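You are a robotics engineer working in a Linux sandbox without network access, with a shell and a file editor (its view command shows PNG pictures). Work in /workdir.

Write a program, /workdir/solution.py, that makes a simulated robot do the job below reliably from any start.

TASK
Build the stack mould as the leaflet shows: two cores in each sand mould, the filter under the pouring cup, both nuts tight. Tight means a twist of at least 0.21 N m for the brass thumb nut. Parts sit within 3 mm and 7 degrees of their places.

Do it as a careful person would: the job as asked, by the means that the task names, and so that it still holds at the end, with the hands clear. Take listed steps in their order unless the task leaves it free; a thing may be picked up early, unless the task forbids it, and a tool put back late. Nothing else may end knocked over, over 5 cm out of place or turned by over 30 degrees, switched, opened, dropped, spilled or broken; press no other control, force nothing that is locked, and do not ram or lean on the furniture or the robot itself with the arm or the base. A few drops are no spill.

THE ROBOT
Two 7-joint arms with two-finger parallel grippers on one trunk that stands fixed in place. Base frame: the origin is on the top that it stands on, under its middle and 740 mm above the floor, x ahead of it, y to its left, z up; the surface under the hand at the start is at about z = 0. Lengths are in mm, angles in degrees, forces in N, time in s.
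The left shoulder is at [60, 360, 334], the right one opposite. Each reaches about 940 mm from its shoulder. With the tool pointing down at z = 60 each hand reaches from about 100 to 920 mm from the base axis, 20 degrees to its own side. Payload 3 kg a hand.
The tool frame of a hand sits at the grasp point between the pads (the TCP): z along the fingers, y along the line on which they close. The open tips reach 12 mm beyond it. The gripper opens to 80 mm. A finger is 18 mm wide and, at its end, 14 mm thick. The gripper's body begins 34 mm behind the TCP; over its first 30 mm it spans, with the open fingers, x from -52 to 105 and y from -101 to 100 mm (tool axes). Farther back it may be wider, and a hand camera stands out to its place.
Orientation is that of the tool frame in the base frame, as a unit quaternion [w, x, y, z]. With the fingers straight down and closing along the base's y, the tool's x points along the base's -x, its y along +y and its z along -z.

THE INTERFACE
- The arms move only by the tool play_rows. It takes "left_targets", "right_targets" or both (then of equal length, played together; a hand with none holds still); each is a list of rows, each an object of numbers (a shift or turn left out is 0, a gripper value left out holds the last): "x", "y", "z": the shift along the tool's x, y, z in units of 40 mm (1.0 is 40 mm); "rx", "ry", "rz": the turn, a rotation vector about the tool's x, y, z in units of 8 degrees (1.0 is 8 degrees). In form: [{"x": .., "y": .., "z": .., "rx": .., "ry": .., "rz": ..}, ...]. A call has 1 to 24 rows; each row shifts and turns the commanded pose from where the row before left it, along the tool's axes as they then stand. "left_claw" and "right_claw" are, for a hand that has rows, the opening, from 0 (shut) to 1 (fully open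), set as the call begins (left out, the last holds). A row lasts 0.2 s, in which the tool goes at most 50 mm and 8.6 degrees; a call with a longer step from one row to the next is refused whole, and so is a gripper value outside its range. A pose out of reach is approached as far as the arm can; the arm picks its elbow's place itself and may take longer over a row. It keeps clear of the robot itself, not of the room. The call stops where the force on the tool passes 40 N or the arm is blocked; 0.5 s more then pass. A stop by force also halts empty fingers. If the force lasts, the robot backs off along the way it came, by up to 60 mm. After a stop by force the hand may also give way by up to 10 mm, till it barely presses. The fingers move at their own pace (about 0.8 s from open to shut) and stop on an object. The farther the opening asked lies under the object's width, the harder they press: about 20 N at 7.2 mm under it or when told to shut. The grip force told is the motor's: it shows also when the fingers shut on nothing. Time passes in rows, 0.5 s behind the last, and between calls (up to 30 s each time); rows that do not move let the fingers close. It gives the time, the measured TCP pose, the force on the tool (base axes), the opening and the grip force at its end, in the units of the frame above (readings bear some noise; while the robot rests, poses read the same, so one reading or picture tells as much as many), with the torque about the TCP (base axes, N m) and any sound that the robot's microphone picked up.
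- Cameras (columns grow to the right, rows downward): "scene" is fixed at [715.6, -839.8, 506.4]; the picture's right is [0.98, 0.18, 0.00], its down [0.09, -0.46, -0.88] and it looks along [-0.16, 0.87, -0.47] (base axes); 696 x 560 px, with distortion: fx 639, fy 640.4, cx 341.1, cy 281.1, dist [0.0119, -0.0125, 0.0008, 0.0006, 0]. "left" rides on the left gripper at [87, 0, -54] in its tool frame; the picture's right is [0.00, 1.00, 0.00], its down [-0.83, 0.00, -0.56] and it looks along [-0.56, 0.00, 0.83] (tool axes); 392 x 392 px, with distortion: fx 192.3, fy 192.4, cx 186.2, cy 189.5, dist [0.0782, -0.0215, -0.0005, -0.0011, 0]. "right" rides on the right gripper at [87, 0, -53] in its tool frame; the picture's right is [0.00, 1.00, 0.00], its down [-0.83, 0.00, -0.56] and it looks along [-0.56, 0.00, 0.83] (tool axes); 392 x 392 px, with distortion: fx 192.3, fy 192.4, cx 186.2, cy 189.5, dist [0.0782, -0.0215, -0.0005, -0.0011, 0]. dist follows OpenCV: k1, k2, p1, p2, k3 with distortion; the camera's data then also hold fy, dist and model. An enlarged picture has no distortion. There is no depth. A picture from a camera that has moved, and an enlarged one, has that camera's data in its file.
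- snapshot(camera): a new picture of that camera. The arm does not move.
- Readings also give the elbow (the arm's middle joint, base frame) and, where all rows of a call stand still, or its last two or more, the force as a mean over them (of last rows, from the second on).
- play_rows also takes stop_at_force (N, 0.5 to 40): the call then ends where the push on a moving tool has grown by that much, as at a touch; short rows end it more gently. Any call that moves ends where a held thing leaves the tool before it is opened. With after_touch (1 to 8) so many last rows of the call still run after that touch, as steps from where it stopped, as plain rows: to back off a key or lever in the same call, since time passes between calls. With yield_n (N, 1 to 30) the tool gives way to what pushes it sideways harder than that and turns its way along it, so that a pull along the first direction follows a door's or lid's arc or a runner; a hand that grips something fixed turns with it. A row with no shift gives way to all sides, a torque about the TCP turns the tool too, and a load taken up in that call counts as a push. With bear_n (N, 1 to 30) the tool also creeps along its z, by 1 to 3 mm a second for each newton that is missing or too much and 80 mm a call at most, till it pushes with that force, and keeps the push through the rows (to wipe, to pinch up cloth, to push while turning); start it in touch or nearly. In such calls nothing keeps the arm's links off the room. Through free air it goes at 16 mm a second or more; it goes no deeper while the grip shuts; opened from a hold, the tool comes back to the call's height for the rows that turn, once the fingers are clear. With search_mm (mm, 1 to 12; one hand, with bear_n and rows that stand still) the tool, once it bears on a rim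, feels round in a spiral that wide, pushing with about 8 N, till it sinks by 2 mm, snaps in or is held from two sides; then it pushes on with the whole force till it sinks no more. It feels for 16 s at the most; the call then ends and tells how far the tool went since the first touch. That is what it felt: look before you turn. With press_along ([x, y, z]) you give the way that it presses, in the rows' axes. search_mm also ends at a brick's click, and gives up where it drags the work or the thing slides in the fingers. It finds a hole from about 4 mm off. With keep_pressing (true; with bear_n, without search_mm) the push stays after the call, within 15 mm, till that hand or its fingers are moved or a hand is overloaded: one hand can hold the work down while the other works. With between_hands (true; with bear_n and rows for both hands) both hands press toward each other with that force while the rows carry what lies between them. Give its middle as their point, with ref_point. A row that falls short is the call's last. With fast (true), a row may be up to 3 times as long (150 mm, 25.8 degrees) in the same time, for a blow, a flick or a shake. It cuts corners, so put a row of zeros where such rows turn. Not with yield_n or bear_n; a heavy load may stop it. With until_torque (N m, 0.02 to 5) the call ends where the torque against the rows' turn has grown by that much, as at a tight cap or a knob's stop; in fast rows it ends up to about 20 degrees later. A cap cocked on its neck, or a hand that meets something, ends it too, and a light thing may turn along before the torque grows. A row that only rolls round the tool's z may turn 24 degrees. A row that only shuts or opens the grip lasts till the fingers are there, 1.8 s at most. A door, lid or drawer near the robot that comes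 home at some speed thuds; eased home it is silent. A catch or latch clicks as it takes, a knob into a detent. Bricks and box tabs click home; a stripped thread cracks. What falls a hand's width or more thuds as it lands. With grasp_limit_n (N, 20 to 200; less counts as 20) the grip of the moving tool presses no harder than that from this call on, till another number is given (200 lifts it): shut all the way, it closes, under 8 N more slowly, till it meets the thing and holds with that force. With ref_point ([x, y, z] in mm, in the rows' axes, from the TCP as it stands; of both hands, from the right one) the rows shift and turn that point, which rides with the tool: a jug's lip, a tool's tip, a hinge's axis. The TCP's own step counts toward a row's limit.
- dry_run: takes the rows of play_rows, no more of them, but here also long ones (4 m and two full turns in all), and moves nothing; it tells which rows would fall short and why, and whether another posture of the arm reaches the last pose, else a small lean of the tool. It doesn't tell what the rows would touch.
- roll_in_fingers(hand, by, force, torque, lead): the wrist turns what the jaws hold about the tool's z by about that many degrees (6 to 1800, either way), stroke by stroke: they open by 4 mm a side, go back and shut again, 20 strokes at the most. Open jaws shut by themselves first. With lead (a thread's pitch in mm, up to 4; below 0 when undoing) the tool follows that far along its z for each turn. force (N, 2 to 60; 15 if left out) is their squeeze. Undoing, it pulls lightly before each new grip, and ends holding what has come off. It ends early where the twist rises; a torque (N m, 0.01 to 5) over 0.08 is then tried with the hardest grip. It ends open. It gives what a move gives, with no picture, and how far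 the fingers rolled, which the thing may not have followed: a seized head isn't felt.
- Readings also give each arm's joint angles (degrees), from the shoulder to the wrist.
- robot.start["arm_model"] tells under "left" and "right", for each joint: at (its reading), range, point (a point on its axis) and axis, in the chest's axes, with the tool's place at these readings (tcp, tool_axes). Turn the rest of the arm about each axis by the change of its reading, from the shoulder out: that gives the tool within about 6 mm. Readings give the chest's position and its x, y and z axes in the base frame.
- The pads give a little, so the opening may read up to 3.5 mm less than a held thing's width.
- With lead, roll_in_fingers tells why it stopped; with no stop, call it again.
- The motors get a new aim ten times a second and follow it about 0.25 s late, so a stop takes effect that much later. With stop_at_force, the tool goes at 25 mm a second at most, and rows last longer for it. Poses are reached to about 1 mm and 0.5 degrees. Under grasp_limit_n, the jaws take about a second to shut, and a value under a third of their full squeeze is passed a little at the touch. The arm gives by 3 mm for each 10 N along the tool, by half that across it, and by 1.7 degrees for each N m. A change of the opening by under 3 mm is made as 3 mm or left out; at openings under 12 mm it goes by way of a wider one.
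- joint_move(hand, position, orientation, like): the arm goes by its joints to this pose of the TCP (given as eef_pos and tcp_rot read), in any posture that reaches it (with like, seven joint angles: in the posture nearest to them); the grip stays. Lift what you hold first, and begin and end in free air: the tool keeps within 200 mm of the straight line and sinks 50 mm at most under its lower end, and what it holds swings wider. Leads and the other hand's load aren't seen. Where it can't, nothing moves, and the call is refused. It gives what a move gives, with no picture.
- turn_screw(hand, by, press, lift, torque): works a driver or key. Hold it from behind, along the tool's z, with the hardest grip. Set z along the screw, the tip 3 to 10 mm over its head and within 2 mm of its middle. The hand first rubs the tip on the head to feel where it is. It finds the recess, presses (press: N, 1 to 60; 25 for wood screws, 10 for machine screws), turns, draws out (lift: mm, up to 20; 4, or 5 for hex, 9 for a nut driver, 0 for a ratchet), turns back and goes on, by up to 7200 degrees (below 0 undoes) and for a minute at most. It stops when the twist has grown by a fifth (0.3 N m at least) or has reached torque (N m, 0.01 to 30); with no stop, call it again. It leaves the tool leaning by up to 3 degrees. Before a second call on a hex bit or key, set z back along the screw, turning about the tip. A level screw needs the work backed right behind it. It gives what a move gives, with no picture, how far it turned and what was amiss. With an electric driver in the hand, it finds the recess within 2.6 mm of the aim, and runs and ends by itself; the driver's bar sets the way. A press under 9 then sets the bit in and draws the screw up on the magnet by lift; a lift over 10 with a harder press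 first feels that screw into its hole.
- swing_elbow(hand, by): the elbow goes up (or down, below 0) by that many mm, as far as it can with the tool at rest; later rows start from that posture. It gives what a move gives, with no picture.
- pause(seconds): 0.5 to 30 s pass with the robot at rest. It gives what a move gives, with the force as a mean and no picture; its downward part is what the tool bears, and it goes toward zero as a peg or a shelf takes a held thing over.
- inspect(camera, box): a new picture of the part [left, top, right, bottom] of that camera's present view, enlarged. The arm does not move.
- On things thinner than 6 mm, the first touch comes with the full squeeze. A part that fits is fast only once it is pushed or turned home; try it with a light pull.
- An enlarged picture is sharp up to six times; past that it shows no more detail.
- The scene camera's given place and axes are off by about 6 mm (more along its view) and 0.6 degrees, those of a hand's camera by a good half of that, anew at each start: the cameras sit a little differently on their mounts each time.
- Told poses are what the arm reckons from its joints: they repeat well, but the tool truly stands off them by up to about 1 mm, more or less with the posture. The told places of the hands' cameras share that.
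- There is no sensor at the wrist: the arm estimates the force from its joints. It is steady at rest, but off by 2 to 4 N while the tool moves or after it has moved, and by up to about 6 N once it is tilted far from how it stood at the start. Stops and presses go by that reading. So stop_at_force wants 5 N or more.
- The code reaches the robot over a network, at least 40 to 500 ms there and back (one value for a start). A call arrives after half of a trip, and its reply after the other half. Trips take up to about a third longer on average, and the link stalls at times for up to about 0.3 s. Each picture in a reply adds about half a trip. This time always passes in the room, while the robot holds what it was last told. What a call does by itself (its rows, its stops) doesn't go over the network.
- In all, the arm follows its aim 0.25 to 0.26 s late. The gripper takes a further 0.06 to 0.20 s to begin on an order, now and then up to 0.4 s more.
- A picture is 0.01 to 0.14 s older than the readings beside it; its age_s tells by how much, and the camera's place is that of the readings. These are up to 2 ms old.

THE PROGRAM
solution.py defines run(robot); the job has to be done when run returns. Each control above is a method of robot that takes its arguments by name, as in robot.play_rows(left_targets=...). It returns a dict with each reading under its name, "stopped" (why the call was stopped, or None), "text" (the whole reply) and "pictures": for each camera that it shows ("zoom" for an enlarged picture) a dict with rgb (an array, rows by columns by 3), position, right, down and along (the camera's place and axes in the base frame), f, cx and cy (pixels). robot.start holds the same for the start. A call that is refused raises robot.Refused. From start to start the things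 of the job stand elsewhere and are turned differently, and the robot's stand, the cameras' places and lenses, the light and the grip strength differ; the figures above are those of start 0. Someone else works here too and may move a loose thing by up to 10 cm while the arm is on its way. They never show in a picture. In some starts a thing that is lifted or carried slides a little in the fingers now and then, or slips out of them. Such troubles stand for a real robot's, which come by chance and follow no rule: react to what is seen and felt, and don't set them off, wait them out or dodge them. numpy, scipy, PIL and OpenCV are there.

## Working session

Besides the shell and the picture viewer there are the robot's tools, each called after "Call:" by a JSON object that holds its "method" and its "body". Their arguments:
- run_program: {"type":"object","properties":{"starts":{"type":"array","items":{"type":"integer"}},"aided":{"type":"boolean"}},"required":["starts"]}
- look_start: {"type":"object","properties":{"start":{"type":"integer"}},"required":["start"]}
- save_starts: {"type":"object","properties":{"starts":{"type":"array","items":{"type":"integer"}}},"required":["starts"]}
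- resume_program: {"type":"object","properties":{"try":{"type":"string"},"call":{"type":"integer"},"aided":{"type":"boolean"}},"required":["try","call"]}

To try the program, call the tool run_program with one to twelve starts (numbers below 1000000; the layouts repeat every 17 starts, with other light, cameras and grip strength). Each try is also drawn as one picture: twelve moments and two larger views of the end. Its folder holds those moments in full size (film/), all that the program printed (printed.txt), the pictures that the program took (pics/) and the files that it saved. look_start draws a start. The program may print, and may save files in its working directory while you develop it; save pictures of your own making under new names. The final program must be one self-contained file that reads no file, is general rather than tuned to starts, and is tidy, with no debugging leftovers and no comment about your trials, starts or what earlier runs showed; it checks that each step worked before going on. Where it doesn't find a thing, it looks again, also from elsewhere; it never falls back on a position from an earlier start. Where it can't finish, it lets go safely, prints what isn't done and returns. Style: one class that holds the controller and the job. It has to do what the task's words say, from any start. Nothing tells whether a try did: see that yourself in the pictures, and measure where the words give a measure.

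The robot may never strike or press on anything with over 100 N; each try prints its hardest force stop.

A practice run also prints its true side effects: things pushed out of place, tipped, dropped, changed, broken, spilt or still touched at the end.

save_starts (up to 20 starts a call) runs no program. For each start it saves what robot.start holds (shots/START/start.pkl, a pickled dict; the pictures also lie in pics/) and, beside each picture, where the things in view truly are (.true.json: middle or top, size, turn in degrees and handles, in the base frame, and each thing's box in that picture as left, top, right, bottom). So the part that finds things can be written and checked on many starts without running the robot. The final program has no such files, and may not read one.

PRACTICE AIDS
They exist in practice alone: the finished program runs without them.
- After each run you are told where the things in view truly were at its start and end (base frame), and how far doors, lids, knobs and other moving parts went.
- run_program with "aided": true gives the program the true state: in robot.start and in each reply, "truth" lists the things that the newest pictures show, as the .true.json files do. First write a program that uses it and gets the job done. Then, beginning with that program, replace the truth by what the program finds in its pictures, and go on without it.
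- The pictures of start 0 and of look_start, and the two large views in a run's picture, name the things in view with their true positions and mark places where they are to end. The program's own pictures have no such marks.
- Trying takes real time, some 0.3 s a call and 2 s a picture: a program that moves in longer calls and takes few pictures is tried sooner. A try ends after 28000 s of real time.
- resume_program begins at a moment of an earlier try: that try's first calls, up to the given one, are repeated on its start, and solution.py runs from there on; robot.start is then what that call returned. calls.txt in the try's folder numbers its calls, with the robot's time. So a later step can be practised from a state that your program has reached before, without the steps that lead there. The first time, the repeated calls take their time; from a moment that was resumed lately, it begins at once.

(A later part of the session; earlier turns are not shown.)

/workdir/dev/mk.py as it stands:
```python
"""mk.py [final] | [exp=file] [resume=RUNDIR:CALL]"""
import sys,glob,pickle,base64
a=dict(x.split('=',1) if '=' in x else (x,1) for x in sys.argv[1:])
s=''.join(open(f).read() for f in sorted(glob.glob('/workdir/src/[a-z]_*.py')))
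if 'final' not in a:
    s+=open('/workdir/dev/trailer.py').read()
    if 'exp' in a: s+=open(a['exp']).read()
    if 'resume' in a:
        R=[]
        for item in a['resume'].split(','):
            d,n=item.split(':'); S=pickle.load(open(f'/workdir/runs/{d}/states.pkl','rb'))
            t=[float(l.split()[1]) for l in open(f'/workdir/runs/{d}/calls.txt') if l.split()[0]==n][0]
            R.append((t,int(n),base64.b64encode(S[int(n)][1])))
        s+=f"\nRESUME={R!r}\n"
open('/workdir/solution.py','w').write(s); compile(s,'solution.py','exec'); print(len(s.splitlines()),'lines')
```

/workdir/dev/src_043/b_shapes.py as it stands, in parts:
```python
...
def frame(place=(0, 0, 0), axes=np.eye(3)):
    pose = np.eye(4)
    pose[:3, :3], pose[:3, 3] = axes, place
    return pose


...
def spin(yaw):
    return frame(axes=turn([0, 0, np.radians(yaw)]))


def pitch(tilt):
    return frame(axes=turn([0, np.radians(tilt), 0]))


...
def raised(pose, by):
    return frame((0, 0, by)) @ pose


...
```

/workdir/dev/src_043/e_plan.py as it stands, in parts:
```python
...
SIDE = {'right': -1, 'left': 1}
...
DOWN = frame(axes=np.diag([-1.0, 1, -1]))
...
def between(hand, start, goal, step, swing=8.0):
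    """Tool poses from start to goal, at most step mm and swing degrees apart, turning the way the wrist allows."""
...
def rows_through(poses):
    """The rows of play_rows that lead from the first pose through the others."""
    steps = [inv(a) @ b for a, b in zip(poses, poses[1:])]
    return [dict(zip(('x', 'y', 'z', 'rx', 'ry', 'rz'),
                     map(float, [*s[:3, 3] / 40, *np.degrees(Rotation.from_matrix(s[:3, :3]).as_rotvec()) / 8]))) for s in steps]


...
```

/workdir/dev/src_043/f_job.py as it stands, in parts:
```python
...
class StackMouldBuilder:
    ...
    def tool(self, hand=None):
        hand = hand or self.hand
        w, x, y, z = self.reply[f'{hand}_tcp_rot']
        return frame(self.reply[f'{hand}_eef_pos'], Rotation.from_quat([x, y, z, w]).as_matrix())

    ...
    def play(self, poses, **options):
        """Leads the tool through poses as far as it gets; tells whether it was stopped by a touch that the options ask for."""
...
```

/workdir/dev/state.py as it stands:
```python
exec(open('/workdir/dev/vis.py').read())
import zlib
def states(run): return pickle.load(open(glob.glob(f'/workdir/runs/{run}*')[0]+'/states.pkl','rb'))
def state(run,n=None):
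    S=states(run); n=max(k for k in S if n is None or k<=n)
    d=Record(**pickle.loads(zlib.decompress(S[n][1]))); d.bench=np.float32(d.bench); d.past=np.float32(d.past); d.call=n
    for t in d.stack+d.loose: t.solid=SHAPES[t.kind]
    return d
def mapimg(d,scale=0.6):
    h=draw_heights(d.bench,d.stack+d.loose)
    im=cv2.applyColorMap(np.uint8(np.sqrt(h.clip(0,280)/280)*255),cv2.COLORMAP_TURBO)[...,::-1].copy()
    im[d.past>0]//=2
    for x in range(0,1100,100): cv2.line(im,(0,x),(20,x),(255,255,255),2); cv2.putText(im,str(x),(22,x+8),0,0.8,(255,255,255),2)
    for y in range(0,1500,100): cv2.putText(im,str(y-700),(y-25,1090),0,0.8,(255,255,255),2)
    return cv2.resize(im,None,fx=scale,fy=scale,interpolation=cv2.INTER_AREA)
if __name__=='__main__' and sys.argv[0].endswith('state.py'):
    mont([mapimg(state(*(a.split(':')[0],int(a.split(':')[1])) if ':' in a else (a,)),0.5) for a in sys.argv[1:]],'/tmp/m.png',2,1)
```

```bash
cd /workdir && sed -n 1,110p src/b_shapes.py
```

```text
# ---------------------------------------------------------------------------------------------- shapes

def shape(boxes=(), cones=(), bores=()):
    """A solid of boxes (x0, x1, y0, y1, z0, z1) and upright cones (x, z0, z1, r0, r1), less bores (as cones)."""
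    a = np.linspace(0, 2 * np.pi, 20, endpoint=False)
    hulls = [np.array(list(product(b[:2], b[2:4], b[4:]))) for b in boxes]
    hulls += [np.vstack([np.c_[x + r * np.cos(a), r * np.sin(a), z + 0 * a] for z, r in ((z0, r0), (z1, r1))])
              for x, z0, z1, r0, r1 in cones]
    return Record(boxes=np.reshape(boxes, (-1, 6)), cones=np.reshape(cones, (-1, 5)), bores=np.reshape(bores, (-1, 5)),
                  hulls=hulls, extent=norm(np.ptp(np.vstack(hulls), axis=0)[1:]) / 2)


def lathe(profile, places=(0,)):
    """The cones of a round body with this profile of (z, radius) points, one body at each x of places."""
    return [(x, z0, z1, r0, r1) for x in places for (z0, r0), (z1, r1) in zip(profile, profile[1:]) if z1 > z0]


def slab(height, bores):
    """One of the long parts that go over the rods."""
    return shape([(-90, 90, -28, 28, 0, height)], bores=bores + lathe([(-1, 4.9), (height + 1, 4.9)], RODS))


RODS, SEATS = (-75, 75), (-37, 37)
ROD_TOP, THREAD_FOOT, BASE_TOP, BOARD_TOP, SEAT_DEPTH, RECESS_DEPTH = 194, 167.5, 17, 10, 14, 6
SHAPES = {
    'base': shape([(-110, 110, -55, 55, 0, BASE_TOP)], lathe([(BASE_TOP, 4), (192.8, 4), (ROD_TOP, 2.9)], RODS)),
    'tips': shape(cones=lathe([(164, 4), (192.8, 4), (ROD_TOP, 2.9)], RODS)),
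    'mould': slab(28, lathe([(-1, 6), (29, 6)]) + lathe([(14, 8.35), (20, 8.35), (20, 18), (29, 18)], SEATS)),
    'cover': slab(24, lathe([(-1, 6), (18, 6), (18, 15.5), (25, 15.5)])),
    'plate': slab(8, lathe([(-1, 22.4), (9, 22.4)])),
    'stands': shape([(x - 4, x + 4, -20, 20, -10, 0) for x in (-50, 50)]),
    'core': shape(cones=lathe([(0, 6.5), (1.5, 8), (22.5, 8), (24, 6.5)])),
    'filter': shape(cones=lathe([(0, 14), (1, 15), (17, 15), (18, 14)])),
    'collar': shape(cones=lathe([(0, 11), (12, 11)]), bores=lathe([(-1, 5.9), (1, 4.7), (11, 4.7), (13, 5.9)])),
    'nut': shape(cones=lathe([(0, 8.5), (4.8, 8.5), (4.8, 14.7), (14.6, 14.3)]),
                 bores=lathe([(-1, 4.4), (16, 4.4)])),
    'cup': shape(cones=lathe([(0, 21), (22, 21), (42, 28), (52, 28)]),
                 bores=lathe([(-1, 16.5), (22, 16.5), (42, 23.5), (53, 23.5)])),
}


def hand_shape(opening, with_camera=False):
    """The gripper with its wrist, in the tool frame."""
    w = opening / 2
    boxes = [(-21, 21, -102, 102, -65, -34), (-32, 32, -102, 102, -107, -55), (-52, -30, -16, 16, -87, -47),
             (-32, 32, -95, 95, -160, -107)]
    if with_camera:
        boxes += [(30, 58, -5, 5, -112, -78), (58, 73, -5, 5, -100, -70), (73, 96, -5, 5, -96, -62),
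                  (76, 110, -14, 14, -83, -55), (88, 104, -14, 14, -55, -47)]
    for y0, y1, z0, z1, x in ((w, w + 14, -8, 12, 9), (w + 3, w + 21, -20, -8, 10), (w + 6, w + 28, -36, -20, 11)):
        boxes += [(-x, x, y0, y1, z0, z1), (-x, x, -y1, -y0, z0, z1)]
    return shape(boxes, [(0, -270, -107, 48, 46)])


# -------------------------------------------------------------------------------------------- geometry

def frame(place=(0, 0, 0), axes=np.eye(3)):
    pose = np.eye(4)
    pose[:3, :3], pose[:3, 3] = axes, place
    return pose


def turn(vector):
    """Rotation matrix of a rotation vector in radians."""
    return Rotation.from_rotvec(vector).as_matrix()


def spin(yaw):
    return frame(axes=turn([0, 0, np.radians(yaw)]))


def pitch(tilt):
    return frame(axes=turn([0, np.radians(tilt), 0]))


def rolled(angle):
    return frame(axes=turn([np.radians(angle), 0, 0]))


def turned_to(pose, axis):
    """A pose's axes, turned the shortest way till its z lies along an axis."""
    normal = np.cross(pose[:3, 2], axis)
    return turn(unit(normal) * np.arctan2(norm(normal), pose[:3, 2] @ axis)) @ pose[:3, :3]


def raised(pose, by):
    return frame((0, 0, by)) @ pose


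def halfway(a, b):
    return frame((a[:3, 3] + b[:3, 3]) / 2, Rotation.from_matrix([a[:3, :3], b[:3, :3]]).mean().as_matrix())


def carry(pose, points):
    return np.asarray(points, float) @ pose[:3, :3].T + pose[:3, 3]


def unit(v):
    return v / (norm(v, axis=-1, keepdims=True) + 1e-12)


def heading(v):
    return np.degrees(np.arctan2(v[1], v[0]))


def lean(pose):
    """Angle between a pose's z axis and the vertical."""
    return np.degrees(np.arccos(np.clip(pose[2, 2], -1, 1)))
```

```bash
cd /workdir && grep -n "SCREW call 770" -A28 runs/043_start141/printed.txt | cut -c1-330; sed -n '768,776p' runs/043_start141/calls.txt | cut -c1-300; ls runs/043_start141 | head -20
```

```text
785:SCREW call 770
786-    roll_in_fingers 1800 t 1342.2 [426.2, 91.9, 190.5] elbow [111.9, 317.0, 654.1] q [  20   -3   16  146    2   37 -182] 960.0 6 None 
787-    roll_in_fingers 1133 t 1392.4 [425.0, 90.6, 185.4] elbow [116.1, 315.1, 653.0] q [  22   -2   14  146    1   36 -182] 671.0 5 the force on the tool passed its limit at 93 N (the readings are from after the stop); the commanded pose is now the measured one 
788-    roll_in_fingers 400 t 1429.4 [430.8, 85.8, 183.7] elbow [121.0, 312.9, 651.1] q [ 19  -1  17 145   2  35 -43] 400.0 4 None 
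789-      #774 t1430 l n1 [430.8  85.8 183.7] e[0. 0. 0.] r0.0 F[-3. -0. -1.] M[ 0.22 -0.42 -0.03] w42.5 g0.0 q[ 19  -1  17 145   2  35 -43] sag1  
790-      #775 t1432 l n4 [430.   86.  218.7] e[-0.8  0.2  0. ] r0.2 F[-3. -1.  1.] M[ 0.29 -0.38  0.05] w42.5 g0.1 q[ 19  -6  17 144   4  41 -44] sag1  
791-      #780 t1434 l n5 [513.9  86.7 252.8] e[0.5 0.3 0.5] r0.2 F[-3. -1.  0.] M[ 0.14 -0.31  0.09] w80.0 g0.1 q[ 17   4  16 125  -6  54 -45] sag-0  
792-      #782 t1436 l n8 [355.8  -3.8 213.5] e[-0.6 -0.1 -0.7] r0.3 F[0. 1. 0.] M[ 0.16 -0.14  0.15] w80.0 g0.0 q[ 36  22  24 109 -22  95 -12] sag4  
793-      #784 t1438 l n8 [365.7  87.  252.6] e[0.3 0.6 0.3] r0.1 F[-4. -1. -1.] M[ 0.19 -0.57 -0.15] w80.0 g0.1 q[ 26 -16  17 147   2  52 -40] sag1  
794-   study v248 True nut [426.2  92.8 179.8] yaw 142.2 lean 0.2 s0.00 -> nut [431.1  86.2 181.1] yaw 4.5 lean 0.6 s0.70 
795-   seated v248 False nut [431.1  86.2 181.1] yaw 4.5 lean 0.6 s0.70 off [ 4.7 -5.5  0.6] sup [0.16 0.23 0.24] 
796-STEP 19 nut 75 call 785 t 1438 real 3370
797-  PLAN 0.3s nut [431.1  86.2 181.1] yaw 4.5 lean 0.6 s0.70 left final True w29 c1.5 [431.2  86.1 188.8] tw 44 tilt 1 roll 0 -> [426.4  91.8 188.2] tw 43 tilt 0 roll 0
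798-      #787 t1444 l n8 [426.4  91.4 274. ] e[-0.  -0.4  0. ] r0.3 F[-3. -2.  1.] M[ 0.26 -0.47  0.09] w41.1 g0.0 q[ 19 -12  18 141   4  51  -5] sag1  
799-   holder v249 base [490.4  40.6  97.1] yaw 142.2 lean 0.0 s0.54 moved [ 4.69 -5.27 -0.1 ] sup [0.27 0.6 ] | true [490.0, 41.0, 97.0] 142.0 0
800-      #789 t1446 l n4 [426.5  91.3 223.8] e[ 0.1 -0.1 -0.2] r0.1 F[-2. -0. -0.] M[ 0.12 -0.15 -0.02] w41.1 g0.1 q[ 18  -7  18 144   3  43  -4] sag1  
801-   holder v250 base [490.3  40.8  97.4] yaw 142.2 lean 0.0 s0.54 moved [-0.13  0.2   0.3 ] sup [0.59 0.59] | true [490.0, 41.0, 97.0] 142.0 0
802-      #791 t1447 l n3 [431.   85.8 253.8] e[-0.2 -0.3  0. ] r0.3 F[-3. -2. -0.] M[ 0.24 -0.2  -0.14] w41.1 g0.0 q[ 18  -9  18 140   3  48  -4] sag1  
803-   confirm v251 True nut [431.2  86.4 181. ] yaw 4.5 lean 0.0 s0.70 moved [ 0.1  0.2 -0.1] sup [0.73] 
804-      #793 t1450 l n10 [430.9  86.5 209.3] e[-0.3  0.1  0.6] r0.3 F[-3. -1.  1.] M[ 0.22 -0.31  0.09] w41.1 g0.0 q[ 18  -4  18 143   2  40  -2] sag0  
805-   confirm v252 True nut [431.4  86.3 181. ] yaw 4.5 lean 0.0 s0.70 moved [ 0.1 -0.1  0. ] sup [0.72 0.72] 
806-      #795 t1452 l n2 [431.1  86.2 200.3] e[-0.3 -0.1 -0.4] r0.4 F[-4. -1.  1.] M[ 0.18 -0.49  0.16] w41.1 g0.0 q[ 18  -3  18 144   2  39  -2] sag0  
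807-      #796 t1453 l n4 [431.1  86.4 188.7] e[-0.3  0.1  0. ] r0.4 F[-3. -0.  2.] M[ 0.1  -0.26  0.11] w41.1 g0.0 q[ 18  -2  18 144   1  37  -2] sag0  
808-      #797 t1454 l n1 [430.9  86.1 188.5] e[-0.2 -0.3 -0.2] r0.2 F[-4. -3. -0.] M[ 0.35 -0.1   0.13] w27.6 g18.0 q[ 18  -1  18 144   1  37  -1] sag0  
809-   !play: the nut is not in the fingers
810-Trying again: the nut is not in the fingers
811-      #799 t1458 l n1 [431.1  85.8 204.3] e[-0.1  0.  -0.1] r0.0 F[-3. -0. -0.] M[ 0.08 -0.33  0.08] w42.2 g0.1 q[ 18  -3  18 144   2  39  -2] sag1  
812-      #800 t1460 l n9 [431.4  86.5 243.8] e[ 0.3  0.7 -0.5] r0.0 F[-3.  0.  1.] M[ 0.2  -0.41 -0.08] w42.2 g0.0 q[ 18  -8  18 142   4  46  -4] sag1  
813-      #801 t1463 l n12 [483.9 379.4 439.8] e[-0.3  1.2 -0.8] r0.4 F[-3. -1.  0.] M[ 0.24 -0.4  -0.09] w80.0 g0.0 q[  0 -12  -2 113  -1  98  -2] sag1  
768 1276.2 s play_rows
769 1277.9 s play_rows
770 1279.3 s play_rows
771 1342.2 s roll_in_fingers
772 1392.4 s roll_in_fingers
773 1429.4 s roll_in_fingers
774 1430.2 s play_rows
775 1431.6 s play_rows
776 1431.6 s inspect
calls.txt
film
film.png
pics
printed.txt
solution.py
states.pkl
views.pkl
```

```bash
cd /workdir && grep -n "STEP\|Trying\|SURVEY\|PLAN\|dry_run\|study\|confirm" runs/043_start150/printed.txt | sed -n '/STEP 12/,$p' | cut -c1-400 | head -70; ls runs | tail -30
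```

```text
368:STEP 12 core 37 call 343 t 547 real 1161
369:  PLAN 6.1s core [ 148.9 -216.6    9.5] yaw 136.1 lean 90.7 s0.66 right final False w16 c8.6 [ 154.  -211.2   17.4] tw -57 tilt 43 roll -3 -> [282.5 -18.3  32.2] tw 108 tilt -34 roll 0
372:   confirm v105 True core [ 148.6 -216.1    9. ] yaw 134.8 lean 89.2 s0.66 moved [-0.3  0.4 -0.5] sup [0.64] | true [148.0, -216.0, 8.0] -45.0 90
374:   confirm v106 False core [ 148.6 -216.1    9. ] yaw 134.8 lean 89.2 s0.66 moved [0. 0. 0.] sup [0.64 0.02] | true [109.0, -256.0, 8.0] -44.0 90
378:Trying again: the core is not in the fingers
390:   study v133 True core [ 109.5 -255.7   19.8] yaw -7.5 lean 37.7 s0.70 -> core [ 109.7 -256.2    9.2] yaw -41.4 lean 87.9 s0.61 | true [109.0, -256.0, 8.0] -44.0 90
397:   study v136 True cup [781.9 130.5  35.9] yaw 0.0 lean 0.0 s0.75 -> cup [783.  130.2  36.7] yaw 0.0 lean 0.0 s0.66 
419:  SURVEY missing [] t 647.1
420:STEP 12 core 37 call 406 t 647 real 1344
421:      dry_run left hand would fall short: row 1, 2, 3 (row 1: the arm would meet the other arm; short by 27.0 mm and 1.0 degrees; another posture of the arm reaches the last pose)
422:      dry_run left hand would fall short: row 1, 2, 3, 4 (row 1: the arm would meet the other arm; short by 23.0 mm and 1.0 degrees; another posture of the arm reaches the last pose)
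423:      dry_run left hand would fall short: row 1, 2, 3, 4 (row 1: the arm would meet the other arm; short by 24.0 mm and 1.0 degrees; another posture of the arm reaches the last pose)
424:      dry_run left hand would fall short: row 1, 2, 3, 4 (row 1: the arm would meet the other arm; short by 32.0 mm and 2.0 degrees; another posture of the arm reaches the last pose)
425:      dry_run left hand would fall short: row 1, 2, 3 (row 1: the arm would meet the other arm; short by 34.0 mm and 2.0 degrees; another posture of the arm reaches the last pose)
426:      dry_run left hand would fall short: row 1, 2, 3 (row 1: the arm would meet the other arm; short by 41.0 mm and 2.0 degrees; another posture of the arm reaches the last pose)
427:      dry_run left hand would fall short: row 1, 2, 3 (row 1: the arm would meet the other arm; short by 35.0 mm and 2.0 degrees; another posture of the arm reaches the last pose)
428:      dry_run left hand would fall short: row 1, 2, 3 (row 1: the arm would meet the other arm; short by 31.0 mm and 2.0 degrees; another posture of the arm reaches the last pose)
429:      dry_run left hand would fall short: row 1, 2, 3 (row 1: the arm would meet the other arm; short by 42.0 mm and 2.0 degrees; another posture of the arm reaches the last pose)
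430:      dry_run left hand would fall short: row 1, 2, 3 (row 1: the arm would meet the other arm; short by 31.0 mm and 2.0 degrees; another posture of the arm reaches the last pose)
431:      dry_run left hand would fall short: row 1, 2, 3 (row 1: the arm would meet the other arm; short by 39.0 mm and 2.0 degrees; another posture of the arm reaches the last pose)
432:      dry_run left hand would fall short: row 1, 2, 3 (row 1: the arm would meet the other arm; short by 40.0 mm and 2.0 degrees; another posture of the arm reaches the last pose)
433:      dry_run left hand would fall short: row 2, 3, 4, 5, 6 (row 2: the arm would meet the other arm; short by 46.0 mm and 7.0 degrees; another posture of the arm reaches the last pose)
434:      dry_run left hand would fall short: row 1, 2, 3, 4, 5 (row 1: the arm would meet the other arm; short by 23.0 mm and 1.0 degrees; no clear posture reaches the last pose from here; it does with the tool turned by [-17.0, 25.0, 0.0] degrees about the base axes)
435:      dry_run left hand would fall short: row 4, 5 (row 4: the arm would meet the other arm; short by 20.0 mm and 0.0 degrees; no clear posture reaches the last pose from here)
436:      dry_run left hand would fall short: row 4, 5 (row 4: the arm would meet the other arm; short by 21.0 mm and 0.0 degrees; no clear posture reaches the last pose from here; it does with the tool turned by [-14.0, 3.0, 4.0] degrees about the base axes)
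437:      dry_run left hand would fall short: row 1, 3, 4, 5 (row 1: the arm would meet the other arm; short by 8.0 mm and 0.0 degrees; no clear posture reaches the last pose from here; it does with the tool turned by [-17.0, 25.0, 0.0] degrees about the base axes)
438:      dry_run left hand would fall short: row 1, 2, 3, 4, 5 (row 1: the arm would meet the other arm; short by 17.0 mm and 1.0 degrees; no clear posture reaches the last pose from here; it does with the tool turned by [-29.0, -1.0, 8.0] degrees about the base axes)
439:      dry_run left hand would fall short: row 1, 2, 3, 4, 5 (row 1: the arm would meet the other arm; short by 21.0 mm and 2.0 degrees; no clear posture reaches the last pose from here)
440:      dry_run left hand would fall short: row 1, 3, 4, 5 (row 1: the arm would meet the other arm; short by 12.0 mm and 1.0 degrees; no clear posture reaches the last pose from here; it does with the tool turned by [-30.0, -1.0, 4.0] degrees about the base axes)
441:      dry_run left hand would fall short: row 4, 5 (row 4: the arm would meet the other arm; short by 25.0 mm and 0.0 degrees; no clear posture reaches the last pose from here; it does with the tool turned by [-14.0, 0.0, 4.0] degrees about the base axes)
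442:      dry_run left hand would fall short: row 1, 3, 4, 5 (row 1: the arm would meet the other arm; short by 15.0 mm and 0.0 degrees; no clear posture reaches the last pose from here; it does with the tool turned by [-28.0, -9.0, 4.0] degrees about the base axes)
443:      dry_run left hand would fall short: row 2, 3, 4, 5, 6 (row 2: the arm would meet the other arm; short by 32.0 mm and 5.0 degrees; no clear posture reaches the last pose from here; it does with the tool turned by [-9.0, 28.0, 0.0] degrees about the base axes)
444:      dry_run left hand would fall short: row 2, 3, 4, 5, 6 (row 2: the arm would meet the other arm; short by 9.0 mm and 1.0 degrees; no clear posture reaches the last pose from here)
446:Trying again: no core is found that can be gripped
457:   study v163 True core [ 110.3 -257.5   20. ] yaw -35.7 lean 81.2 s0.70 -> core [ 109.5 -256.3    8.9] yaw -44.3 lean 90.2 s0.65 | true [109.0, -256.0, 8.0] -44.0 90
479:  SURVEY missing [] t 710.4
480:STEP 12 core 37 call 470 t 710 real 1518
482:      dry_run left hand would fall short: row 2, 3, 4, 5 (row 2: the arm would meet the other arm; short by 43.0 mm and 7.0 degrees; another posture of the arm reaches the last pose)
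483:      dry_run left hand would fall short: row 2, 3, 4, 5 (row 2: the arm would meet the other arm; short by 47.0 mm and 8.0 degrees; another posture of the arm reaches the last pose)
484:      dry_run left hand would fall short: row 2, 3, 4, 5 (row 2: the arm would meet the other arm; short by 43.0 mm and 7.0 degrees; another posture of the arm reaches the last pose)
485:      dry_run left hand would fall short: row 2, 3, 4 (row 2: the arm would meet the other arm; short by 37.0 mm and 6.0 degrees; another posture of the arm reaches the last pose)
486:      dry_run left hand would fall short: row 2, 3, 4, 5 (row 2: the arm would meet the other arm; short by 54.0 mm and 9.0 degrees; another posture of the arm reaches the last pose)
487:      dry_run left hand would fall short: row 2, 3, 4 (row 2: the arm would meet the other arm; short by 54.0 mm and 9.0 degrees; another posture of the arm reaches the last pose)
488:      dry_run left hand would fall short: row 2, 3, 4 (row 2: the arm would meet the other arm; short by 51.0 mm and 9.0 degrees; another posture of the arm reaches the last pose)
489:      dry_run left hand would fall short: row 2, 3, 4, 5 (row 2: the arm would meet the other arm; short by 60.0 mm and 10.0 degrees; another posture of the arm reaches the last pose)
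490:      dry_run left hand would fall short: row 2, 3, 4 (row 2: the arm would meet the other arm; short by 57.0 mm and 9.0 degrees; another posture of the arm reaches the last pose)
491:      dry_run left hand would fall short: row 2, 3, 4 (row 2: the arm would meet the other arm; short by 51.0 mm and 9.0 degrees; another posture of the arm reaches the last pose)
492:      dry_run left hand would fall short: row 2, 3, 4, 5 (row 2: the arm would meet the other arm; short by 61.0 mm and 10.0 degrees; another posture of the arm reaches the last pose)
493:      dry_run left hand would fall short: row 2, 3, 4, 5 (row 2: the arm would meet the other arm; short by 46.0 mm and 8.0 degrees; another posture of the arm reaches the last pose)
494:      dry_run left hand would fall short: row 2, 3, 4, 5, 6 (row 2: the arm would meet the other arm; short by 53.0 mm and 10.0 degrees; no clear posture reaches the last pose from here; it does with the tool turned by [-14.0, 4.0, 4.0] degrees about the base axes)
495:      dry_run left hand would fall short: row 5, 6 (row 5: the arm would meet the other arm; short by 27.0 mm and 0.0 degrees; no clear posture reaches the last pose from here)
496:      dry_run left hand would fall short: row 5, 6 (row 5: the arm would meet the other arm; short by 27.0 mm and 0.0 degrees; no clear posture reaches the last pose from here; it does with the tool turned by [-15.0, 26.0, 0.0] degrees about the base axes)
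497:      dry_run left hand would fall short: row 2, 3, 4, 5, 6 (row 2: the arm would meet the other arm; short by 44.0 mm and 7.0 degrees; no clear posture reaches the last pose from here; it does with the tool turned by [-29.0, 1.0, 8.0] degrees about the base axes)
498:      dry_run left hand would fall short: row 2, 3, 4, 5, 6 (row 2: the arm would meet the other arm; short by 18.0 mm and 4.0 degrees; no clear posture reaches the last pose from here; it does with the tool turned by [-15.0, 26.0, 0.0] degrees about the base axes)
499:      dry_run left hand would fall short: row 2, 3, 4, 5, 6 (row 2: the arm would meet the other arm; short by 22.0 mm and 4.0 degrees; no clear posture reaches the last pose from here; it does with the tool turned by [-30.0, 0.0, 4.0] degrees about the base axes)
500:      dry_run left hand would fall short: row 2, 3, 4, 5, 6 (row 2: the arm would meet the other arm; short by 36.0 mm and 7.0 degrees; no clear posture reaches the last pose from here)
501:      dry_run left hand would fall short: row 4, 5, 6 (row 4: the arm would meet the other arm; short by 4.0 mm and 0.0 degrees; no clear posture reaches the last pose from here; it does with the tool turned by [-11.0, 10.0, 0.0] degrees about the base axes)
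502:      dry_run left hand would fall short: row 2, 3, 4, 5, 6 (row 2: the arm would meet the other arm; short by 29.0 mm and 4.0 degrees; no clear posture reaches the last pose from here; it does with the tool turned by [-28.0, -7.0, 8.0] degrees about the base axes)
503:      dry_run left hand would fall short: row 2, 3, 4, 5, 6 (row 2: the arm would meet the other arm; short by 25.0 mm and 4.0 degrees; no clear posture reaches the last pose from here; it does with the tool turned by [-29.0, -8.0, 4.0] degrees about the base axes)
504:      dry_run left hand would fall short: row 1, 2, 3, 4, 5 (row 1: the arm would meet the other arm; short by 34.0 mm and 2.0 degrees; no clear posture reaches the last pose from here)
505:      dry_run left hand would fall short: row 1, 2, 3, 4, 5 (row 1: the arm would meet the other arm; short by 19.0 mm and 1.0 degrees; no clear posture reaches the last pose from here)
507:Trying again: no core is found that can be gripped
518:   study v190 True core [ 110.3 -255.    19.4] yaw -11.3 lean 40.7 s0.72 -> core [ 109.6 -256.3    9.1] yaw -45.2 lean 90.8 s0.68 | true [109.0, -256.0, 8.0] -44.0 90
540:  SURVEY missing [] t 778.8
541:STEP 12 core 37 call 535 t 779 real 1684
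543:      dry_run left hand would fall short: row 2, 3, 4, 5 (row 2: the arm would meet the other arm; short by 49.0 mm and 8.0 degrees; another posture of the arm reaches the last pose)
544:      dry_run left hand would fall short: row 2, 3, 4, 5 (row 2: the arm would meet the other arm; short by 55.0 mm and 9.0 degrees; another posture of the arm reaches the last pose)
545:      dry_run left hand would fall short: row 2, 3, 4, 5 (row 2: the arm would meet the other arm; short by 44.0 mm and 8.0 degrees; another posture of the arm reaches the last pose)
546:      dry_run left hand would fall short: row 2, 3, 4, 5 (row 2: the arm would meet the other arm; short by 49.0 mm and 8.0 degrees; another posture of the arm reaches the last pose)
547:      dry_run left hand would fall short: row 2, 3, 4, 5 (row 2: the arm would meet the other arm; short by 60.0 mm and 10.0 degrees; another posture of the arm reaches the last pose)
037_start117
037_start118
038_start111
039_start119
039_start120
039_start121
039_start122
039_start124
039_start126
039_start127
039_start128
039_start130
039_start131
039_start132
039_start133
040_start128
041_start130
042_start133
043_start136
043_start137
043_start138
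043_start140
043_start141
043_start143
043_start144
043_start145
043_start146
043_start149
043_start150
043_start151
```

View /workdir/runs/043_start150/film.png

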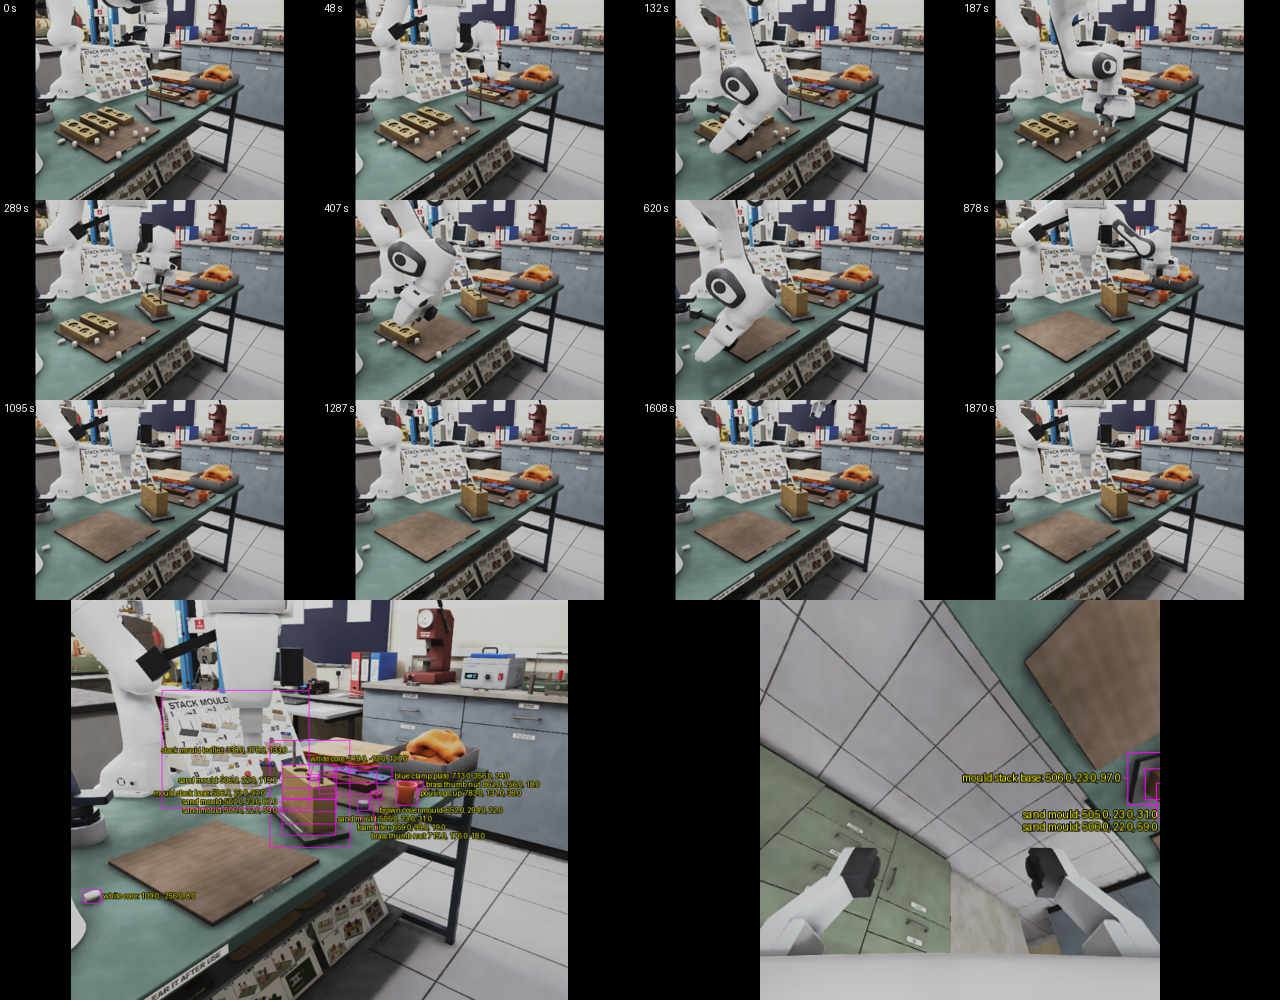

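```bash
cd /workdir && for d in runs/*; do s=${d##*start}; if [ $((s % 17)) -eq 14 ]; then echo "$d $(grep -c STEP $d/printed.txt) $(tail -c 100 $d/printed.txt | tr -s ' ')"; grep -n "confirm.*False" $d/printed.txt | cut -c1-200 | head -3; fi; done; echo; for d in runs/03[3-9]* runs/043*; do s=${d##*start}; grep -h "confirm.*False" $d/printed.txt | awk -v d="$d L$((s % 17))" '{print d, $0}' | grep "0\.0[0-9]*\s*\]\|0\.  *\]" | cut -c1-220 | head -2; done
```

```text
runs/013_start31 0 [[-0.0, 0.0, -0.0], [0.0, 0.0, -1.0]] None
[[-43.0, -3.0, -0.0], [-52.0, 5.0, -0.0]] None
runs/031_start65 0 p
.
.
.
.
.
.
.
.
.
.
.
.
.
.
.
.
.
.
.
.
.
.
.
.
.
.
.
.
.
.
END t 94.0 real 224 left 20 surveys 1
runs/035_start82 23  END t 1370.5 real 3385 left 0 surveys 1
runs/039_start133 25  END t 2267.6 real 3628 left 10 surveys 14
440:   confirm v142 False core [ 148.7 -215.3    7.6] yaw -43.6 lean 88.9 s0.67 moved [0. 0. 0.] sup [0.68 0.03] | true [121.0, -274.0, 8.0] -30.0 90
runs/042_start133 6  END t 1500.5 real 1827 left 1 surveys 7
runs/043_start150 29  END t 1869.8 real 3741 left 10 surveys 18
374:   confirm v106 False core [ 148.6 -216.1    9. ] yaw 134.8 lean 89.2 s0.66 moved [0. 0. 0.] sup [0.64 0.02] | true [109.0, -256.0, 8.0] -44.0 90

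runs/035_start68 L0    confirm v94 False core [ 542.  -386.4   12. ] yaw 0.0 lean 0.0 s0.67 moved [0. 0. 0.] sup [0.69 0.09] | true [461.0, -415.0, 12.0] -41.0 0
runs/035_start73 L5    confirm v149 False collar [810.7 272.6  16.1] yaw -0.0 lean 0.0 s0.60 moved [0. 0. 0.] sup [0.06] 
runs/035_start77 L9    confirm v213 False collar [782.8 228.5  17. ] yaw -3.3 lean 1.1 s0.69 moved [0. 0. 0.] sup [0.57 0.  ] 
runs/037_start104 L2    confirm v228 False cup [596.  296.8  36.2] yaw -0.0 lean 0.0 s0.60 moved [0. 0. 0.] sup [0.04] 
runs/039_start133 L14    confirm v142 False core [ 148.7 -215.3    7.6] yaw -43.6 lean 88.9 s0.67 moved [0. 0. 0.] sup [0.68 0.03] | true [121.0, -274.0, 8.0] -30.0 90
runs/043_start138 L2    confirm v202 False collar [594.7 520.9   6.3] yaw -0.0 lean 0.0 s0.79 moved [0. 0. 0.] sup [0.49 0.09] 
runs/043_start140 L4    confirm v88 False core [ 639.8 -202.    22.1] yaw -0.0 lean 0.0 s0.78 moved [0. 0. 0.] sup [0.04] | true [641.0, -253.0, 22.0] 131.0 0
runs/043_start143 L7    confirm v236 False nut [566.8 379.4  26. ] yaw 57.7 lean 106.5 s0.00 moved [0. 0. 0.] sup [0.08] 
runs/043_start144 L8    confirm v61 False core [623.7 -77.9  21.9] yaw -0.0 lean 0.0 s0.59 moved [0. 0. 0.] sup [0.07] | true [638.0, -127.0, 22.0] -23.0 0
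runs/043_start146 L10    confirm v85 False core [ 648.6 -277.4   21.9] yaw -0.0 lean 0.0 s0.74 moved [0. 0. 0.] sup [0.07] | true [649.0, -317.0, 22.0] 113.0 0
runs/043_start150 L14    confirm v106 False core [ 148.6 -216.1    9. ] yaw 134.8 lean 89.2 s0.66 moved [0. 0. 0.] sup [0.64 0.02] | true [109.0, -256.0, 8.0] -44.0 90
```

```bash
cd /workdir; cat dev/x42.py 2>/dev/null | head -60; grep -v "^      #" runs/042_start133/printed.txt | cut -c1-330 | head -70
```

```text
STEP 21 core 37 call 524 t 948 real 1007
   !plan: no core is found that can be gripped
Trying again: no core is found that can be gripped
   study v26 True core [ 123.5 -274.1   20. ] yaw -23.4 lean 82.6 s0.70 -> core [ 120.4 -273.3    8.2] yaw -29.4 lean 88.6 s0.65 | true [121.0, -274.0, 8.0] -30.0 90
   study v29 True nut [860.2 256.7  20.2] yaw -9.0 lean 1.5 s0.54 -> nut [861.8 256.3  18.3] yaw -7.4 lean 0.6 s0.74 
     base [506.4  24.4  96.6] yaw 109.0 lean 0.0 s0.75
     mould [507.4  24.1  31. ] yaw 108.9 lean 0.0 s0.00
     core [519.1 -11.3  42.7] yaw 108.9 lean 0.0 s0.00
     core [495.2  59.7  42.7] yaw 108.9 lean 0.0 s0.00
     mould [506.4  24.4  59.3] yaw 108.9 lean 0.0 s0.00
     core [517.8 -10.9  71.2] yaw 108.9 lean 0.0 s0.00
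     core [494.5  60.1  71.2] yaw 108.9 lean 0.0 s0.00
     mould [506.7  25.1  86.9] yaw 109.2 lean 0.0 s0.00
     core [518.5 -10.1  98.9] yaw 109.2 lean 0.0 s0.00
     core [494.   60.5  98.6] yaw 109.2 lean 0.0 s0.00
     mould [506.7  24.4 115.2] yaw 109.0 lean 0.0 s0.00
     core [518.4 -11.2 127.2] yaw 109.0 lean 0.0 s0.00
     cover [649.5 294.1  22.2] yaw 135.4 lean 2.4 s0.66
     plate [711.9 357.1  24.1] yaw 135.8 lean 1.6 s0.61
     nut [715.8 176.1  18.8] yaw 4.1 lean 0.5 s0.78
     filter [659.2  99.6  19.2] yaw 0.0 lean 0.0 s0.67
     collar [816.  279.6  16.3] yaw 0.0 lean 0.0 s0.59
     collar [822.  208.7  16.8] yaw -1.2 lean 0.5 s0.68
     cup [781.4 130.9  36. ] yaw -0.0 lean 0.0 s0.57
     core [ 120.4 -273.3    8.2] yaw -29.4 lean 88.6 s0.65
     nut [861.8 256.3  18.3] yaw -7.4 lean 0.6 s0.74
  SURVEY missing [] t 1041.3
STEP 21 core 37 call 577 t 1041 real 1133
      dry_run left hand would fall short: row 1, 2, 3, 4 (row 1: the arm would meet the other arm; short by 31.0 mm and 1.0 degrees; another posture of the arm reaches the last pose)
      dry_run left hand would fall short: row 1, 2, 3, 4 (row 1: the arm would meet the other arm; short by 36.0 mm and 1.0 degrees; another posture of the arm reaches the last pose)
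      dry_run left hand would fall short: row 1, 2, 3, 4 (row 1: the arm would meet the other arm; short by 33.0 mm and 1.0 degrees; another posture of the arm reaches the last pose)
      dry_run left hand would fall short: row 1, 2, 3, 4 (row 1: the arm would meet the other arm; short by 31.0 mm and 1.0 degrees; another posture of the arm reaches the last pose)
      dry_run left hand would fall short: row 1, 2, 3 (row 1: the arm would meet the other arm; short by 37.0 mm and 1.0 degrees; another posture of the arm reaches the last pose)
      dry_run left hand would fall short: row 1, 2, 3 (row 1: the arm would meet the other arm; short by 40.0 mm and 1.0 degrees; another posture of the arm reaches the last pose)
      dry_run left hand would fall short: row 1, 2, 3 (row 1: the arm would meet the other arm; short by 39.0 mm and 1.0 degrees; another posture of the arm reaches the last pose)
      dry_run left hand would fall short: row 2, 3, 4, 5 (row 2: the arm would meet the robot's body; short by 73.0 mm and 0.0 degrees; no clear posture reaches the last pose from here)
      dry_run left hand would fall short: row 4, 5 (row 4: the arm would meet the other arm; short by 29.0 mm and 0.0 degrees; no clear posture reaches the last pose from here; it does with the tool turned by [-15.0, 26.0, 0.0] degrees about the base axes)
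      dry_run left hand would fall short: row 1, 2, 3, 4, 5 (row 1: the arm would meet the other arm; short by 37.0 mm and 1.0 degrees; no clear posture reaches the last pose from here)
      dry_run left hand would fall short: row 1, 2, 3, 4, 5 (row 1: the arm would meet the other arm; short by 16.0 mm and 0.0 degrees; no clear posture reaches the last pose from here; it does with the tool turned by [-21.0, 21.0, 0.0] degrees about the base axes)
      dry_run left hand would fall short: row 1, 2, 3, 4, 5 (row 1: the arm would meet the other arm; short by 45.0 mm and 1.0 degrees; no clear posture reaches the last pose from here; it does with the tool turned by [-21.0, 21.0, 0.0] degrees about the base axes)
      dry_run left hand would fall short: row 1, 2, 3, 4, 5 (row 1: the arm would meet the other arm; short by 20.0 mm and 1.0 degrees; no clear posture reaches the last pose from here; it does with the tool turned by [-26.0, 15.0, 0.0] degrees about the base axes)
      dry_run left hand would fall short: row 1, 2, 3, 4, 5 (row 1: the arm would meet the other arm; short by 31.0 mm and 1.0 degrees; no clear posture reaches the last pose from here)
      dry_run left hand would fall short: row 2, 3, 4, 5, 6 (row 2: the arm would meet the other arm; short by 42.0 mm and 7.0 degrees; no clear posture reaches the last pose from here)
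      dry_run left hand would fall short: row 2, 3, 4, 5, 6 (row 2: the arm would meet the other arm; short by 12.0 mm and 2.0 degrees; no clear posture reaches the last pose from here)
      dry_run left hand would fall short: row 2, 4, 5, 6 (row 2: the arm would meet the other arm; short by 9.0 mm and 2.0 degrees; no clear posture reaches the last pose from here; it does with the tool turned by [-8.0, 29.0, 0.0] degrees about the base axes)
   !plan: no core is found that can be gripped
Trying again: no core is found that can be gripped
   study v56 True core [ 122.8 -271.1   19.6] yaw -3.3 lean 39.2 s0.66 -> core [ 120.5 -273.5    8.3] yaw -29.3 lean 88.9 s0.66 | true [121.0, -274.0, 8.0] -30.0 90
     base [505.3  24.5  96.6] yaw 109.6 lean 0.0 s0.75
     mould [506.3  24.2  31. ] yaw 109.5 lean 0.0 s0.00
     core [518.4 -11.1  42.7] yaw 109.5 lean 0.0 s0.00
     core [493.7  59.6  42.7] yaw 109.5 lean 0.0 s0.00
     mould [505.3  24.4  59.3] yaw 109.6 lean 0.0 s0.00
     core [517.1 -10.7  71.2] yaw 109.6 lean 0.0 s0.00
     core [493.   60.   71.2] yaw 109.6 lean 0.0 s0.00
     mould [505.6  25.2  86.9] yaw 109.9 lean 0.0 s0.00
     core [517.8  -9.9  98.9] yaw 109.9 lean 0.0 s0.00
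     core [492.5  60.4  98.6] yaw 109.9 lean 0.0 s0.00
     mould [505.6  24.5 115.2] yaw 109.7 lean 0.0 s0.00
     core [517.7 -11.1 127.2] yaw 109.7 lean 0.0 s0.00
     cover [649.7 293.7  20.6] yaw 135.4 lean 1.6 s0.76
     plate [711.9 356.6  26.3] yaw 135.7 lean 0.8 s0.74
     nut [713.3 176.5  17.3] yaw 0.0 lean 0.0 s0.45
     filter [659.2  99.6  19.2] yaw 0.0 lean 0.0 s0.67
     nut [861.8 256.3  18.3] yaw -7.4 lean 0.6 s0.74
     collar [816.  279.6  16.3] yaw 0.0 lean 0.0 s0.59
     collar [822.  208.7  16.8] yaw -1.2 lean 0.5 s0.68
     cup [781.2 130.5  35.9] yaw -0.0 lean 0.0 s0.59
     core [ 120.5 -273.5    8.3] yaw -29.3 lean 88.9 s0.66
  SURVEY missing [] t 1132.9
```

```bash
cd /workdir && cat dev/t_near.py | head -40; cat > dev/x44.py <<'EOF'

def experiment(s):
    out=[]
    for hand in ('right','left'):
        s.hand=hand
        s.play([*between(hand,s.tool(),frame((330,-200 if hand=='right' else -60,220))@spin(30 if hand=='right' else -50)@DOWN,45)])
        for T in ((109,-256),(121,-274),(160,-340),(70,-230)):
            for slant,az in product((0,15,30,40,47),range(0,360,30)):
                for cam in ((1,-1) if 0<slant<35 else (1,)):
                    pose=frame((*T,12))@spin(az)@pitch(cam*slant)@DOWN
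                    poses=[s.tool(),raised(pose,80),pose]
                    way=[p for a,b in zip(poses,poses[1:]) for p in between(hand,a,b,1000,100)]
                    try: t=s.robot.r.dry_run(**{f'{hand}_targets':rows_through(poses[:1]+way)})['text']
                    except s.robot.Refused as e: t='REF '+str(e)
                    out.append((hand,T,slant,az,cam,pose,len(way),t))
        s.play([*between(hand,s.tool(),frame((400,470*SIDE[hand],330))@DOWN,45)])
    pickle.dump(out,open('dry.pkl','wb'))
    print(len(out), sum('every row is in reach' in o[-1] for o in out))
EOF
python dev/mk.py exp=dev/x44.py
```

```text
exec(open('/workdir/dev/state.py').read().split("if __name__")[0])
np.set_printoptions(suppress=True,precision=1,linewidth=200)
def info(h,p): return f"{p[:3,3].round()} tw {yaw_of(h,p)[1]:.0f} tilt {np.degrees(np.arcsin(p[2,0])):.0f} roll {np.degrees(np.arcsin(p[2,1])):.0f}"
d=state('039_start133',524); view,L,V=load('039_start133')
print(np.int32([[height_at(d.bench,(x,y)) for y in range(-330,-229,10)] for x in range(80,161,10)]))
stations=[[view(i) for i in range(k,k+6)] for k in (143,149)]
cells = np.moveaxis(np.indices(MAP_SIZE), 0, 2) + MAP_CORNER
for R in (125,100,90,80):
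    zone=(d.past<12)&np.all([norm(cells - place[:2], axis=2) > R for place in (np.zeros(2), *SHOULDER.values())], axis=0)&(d.bench<50)
    print(R,[(desc(t),round(t.score,2)) for t in find_round_parts(stations,zone,BOARD_TOP,d.bench*(d.bench<40),d.stack+d.loose)])
room=widened(draw_heights(d.bench,d.stack+d.loose))
t=part('core',frame((121,-274,8))@spin(-30)@pitch(90)@frame((0,0,-12)))
for h in SIDE:
    for p in sorted(staging_plans(h,t,room,d.past,[]),key=lambda p:p.cost)[:4]: print(h,p.cost,p.width,info(h,p.pick),info(h,p.place))
1871 lines
```

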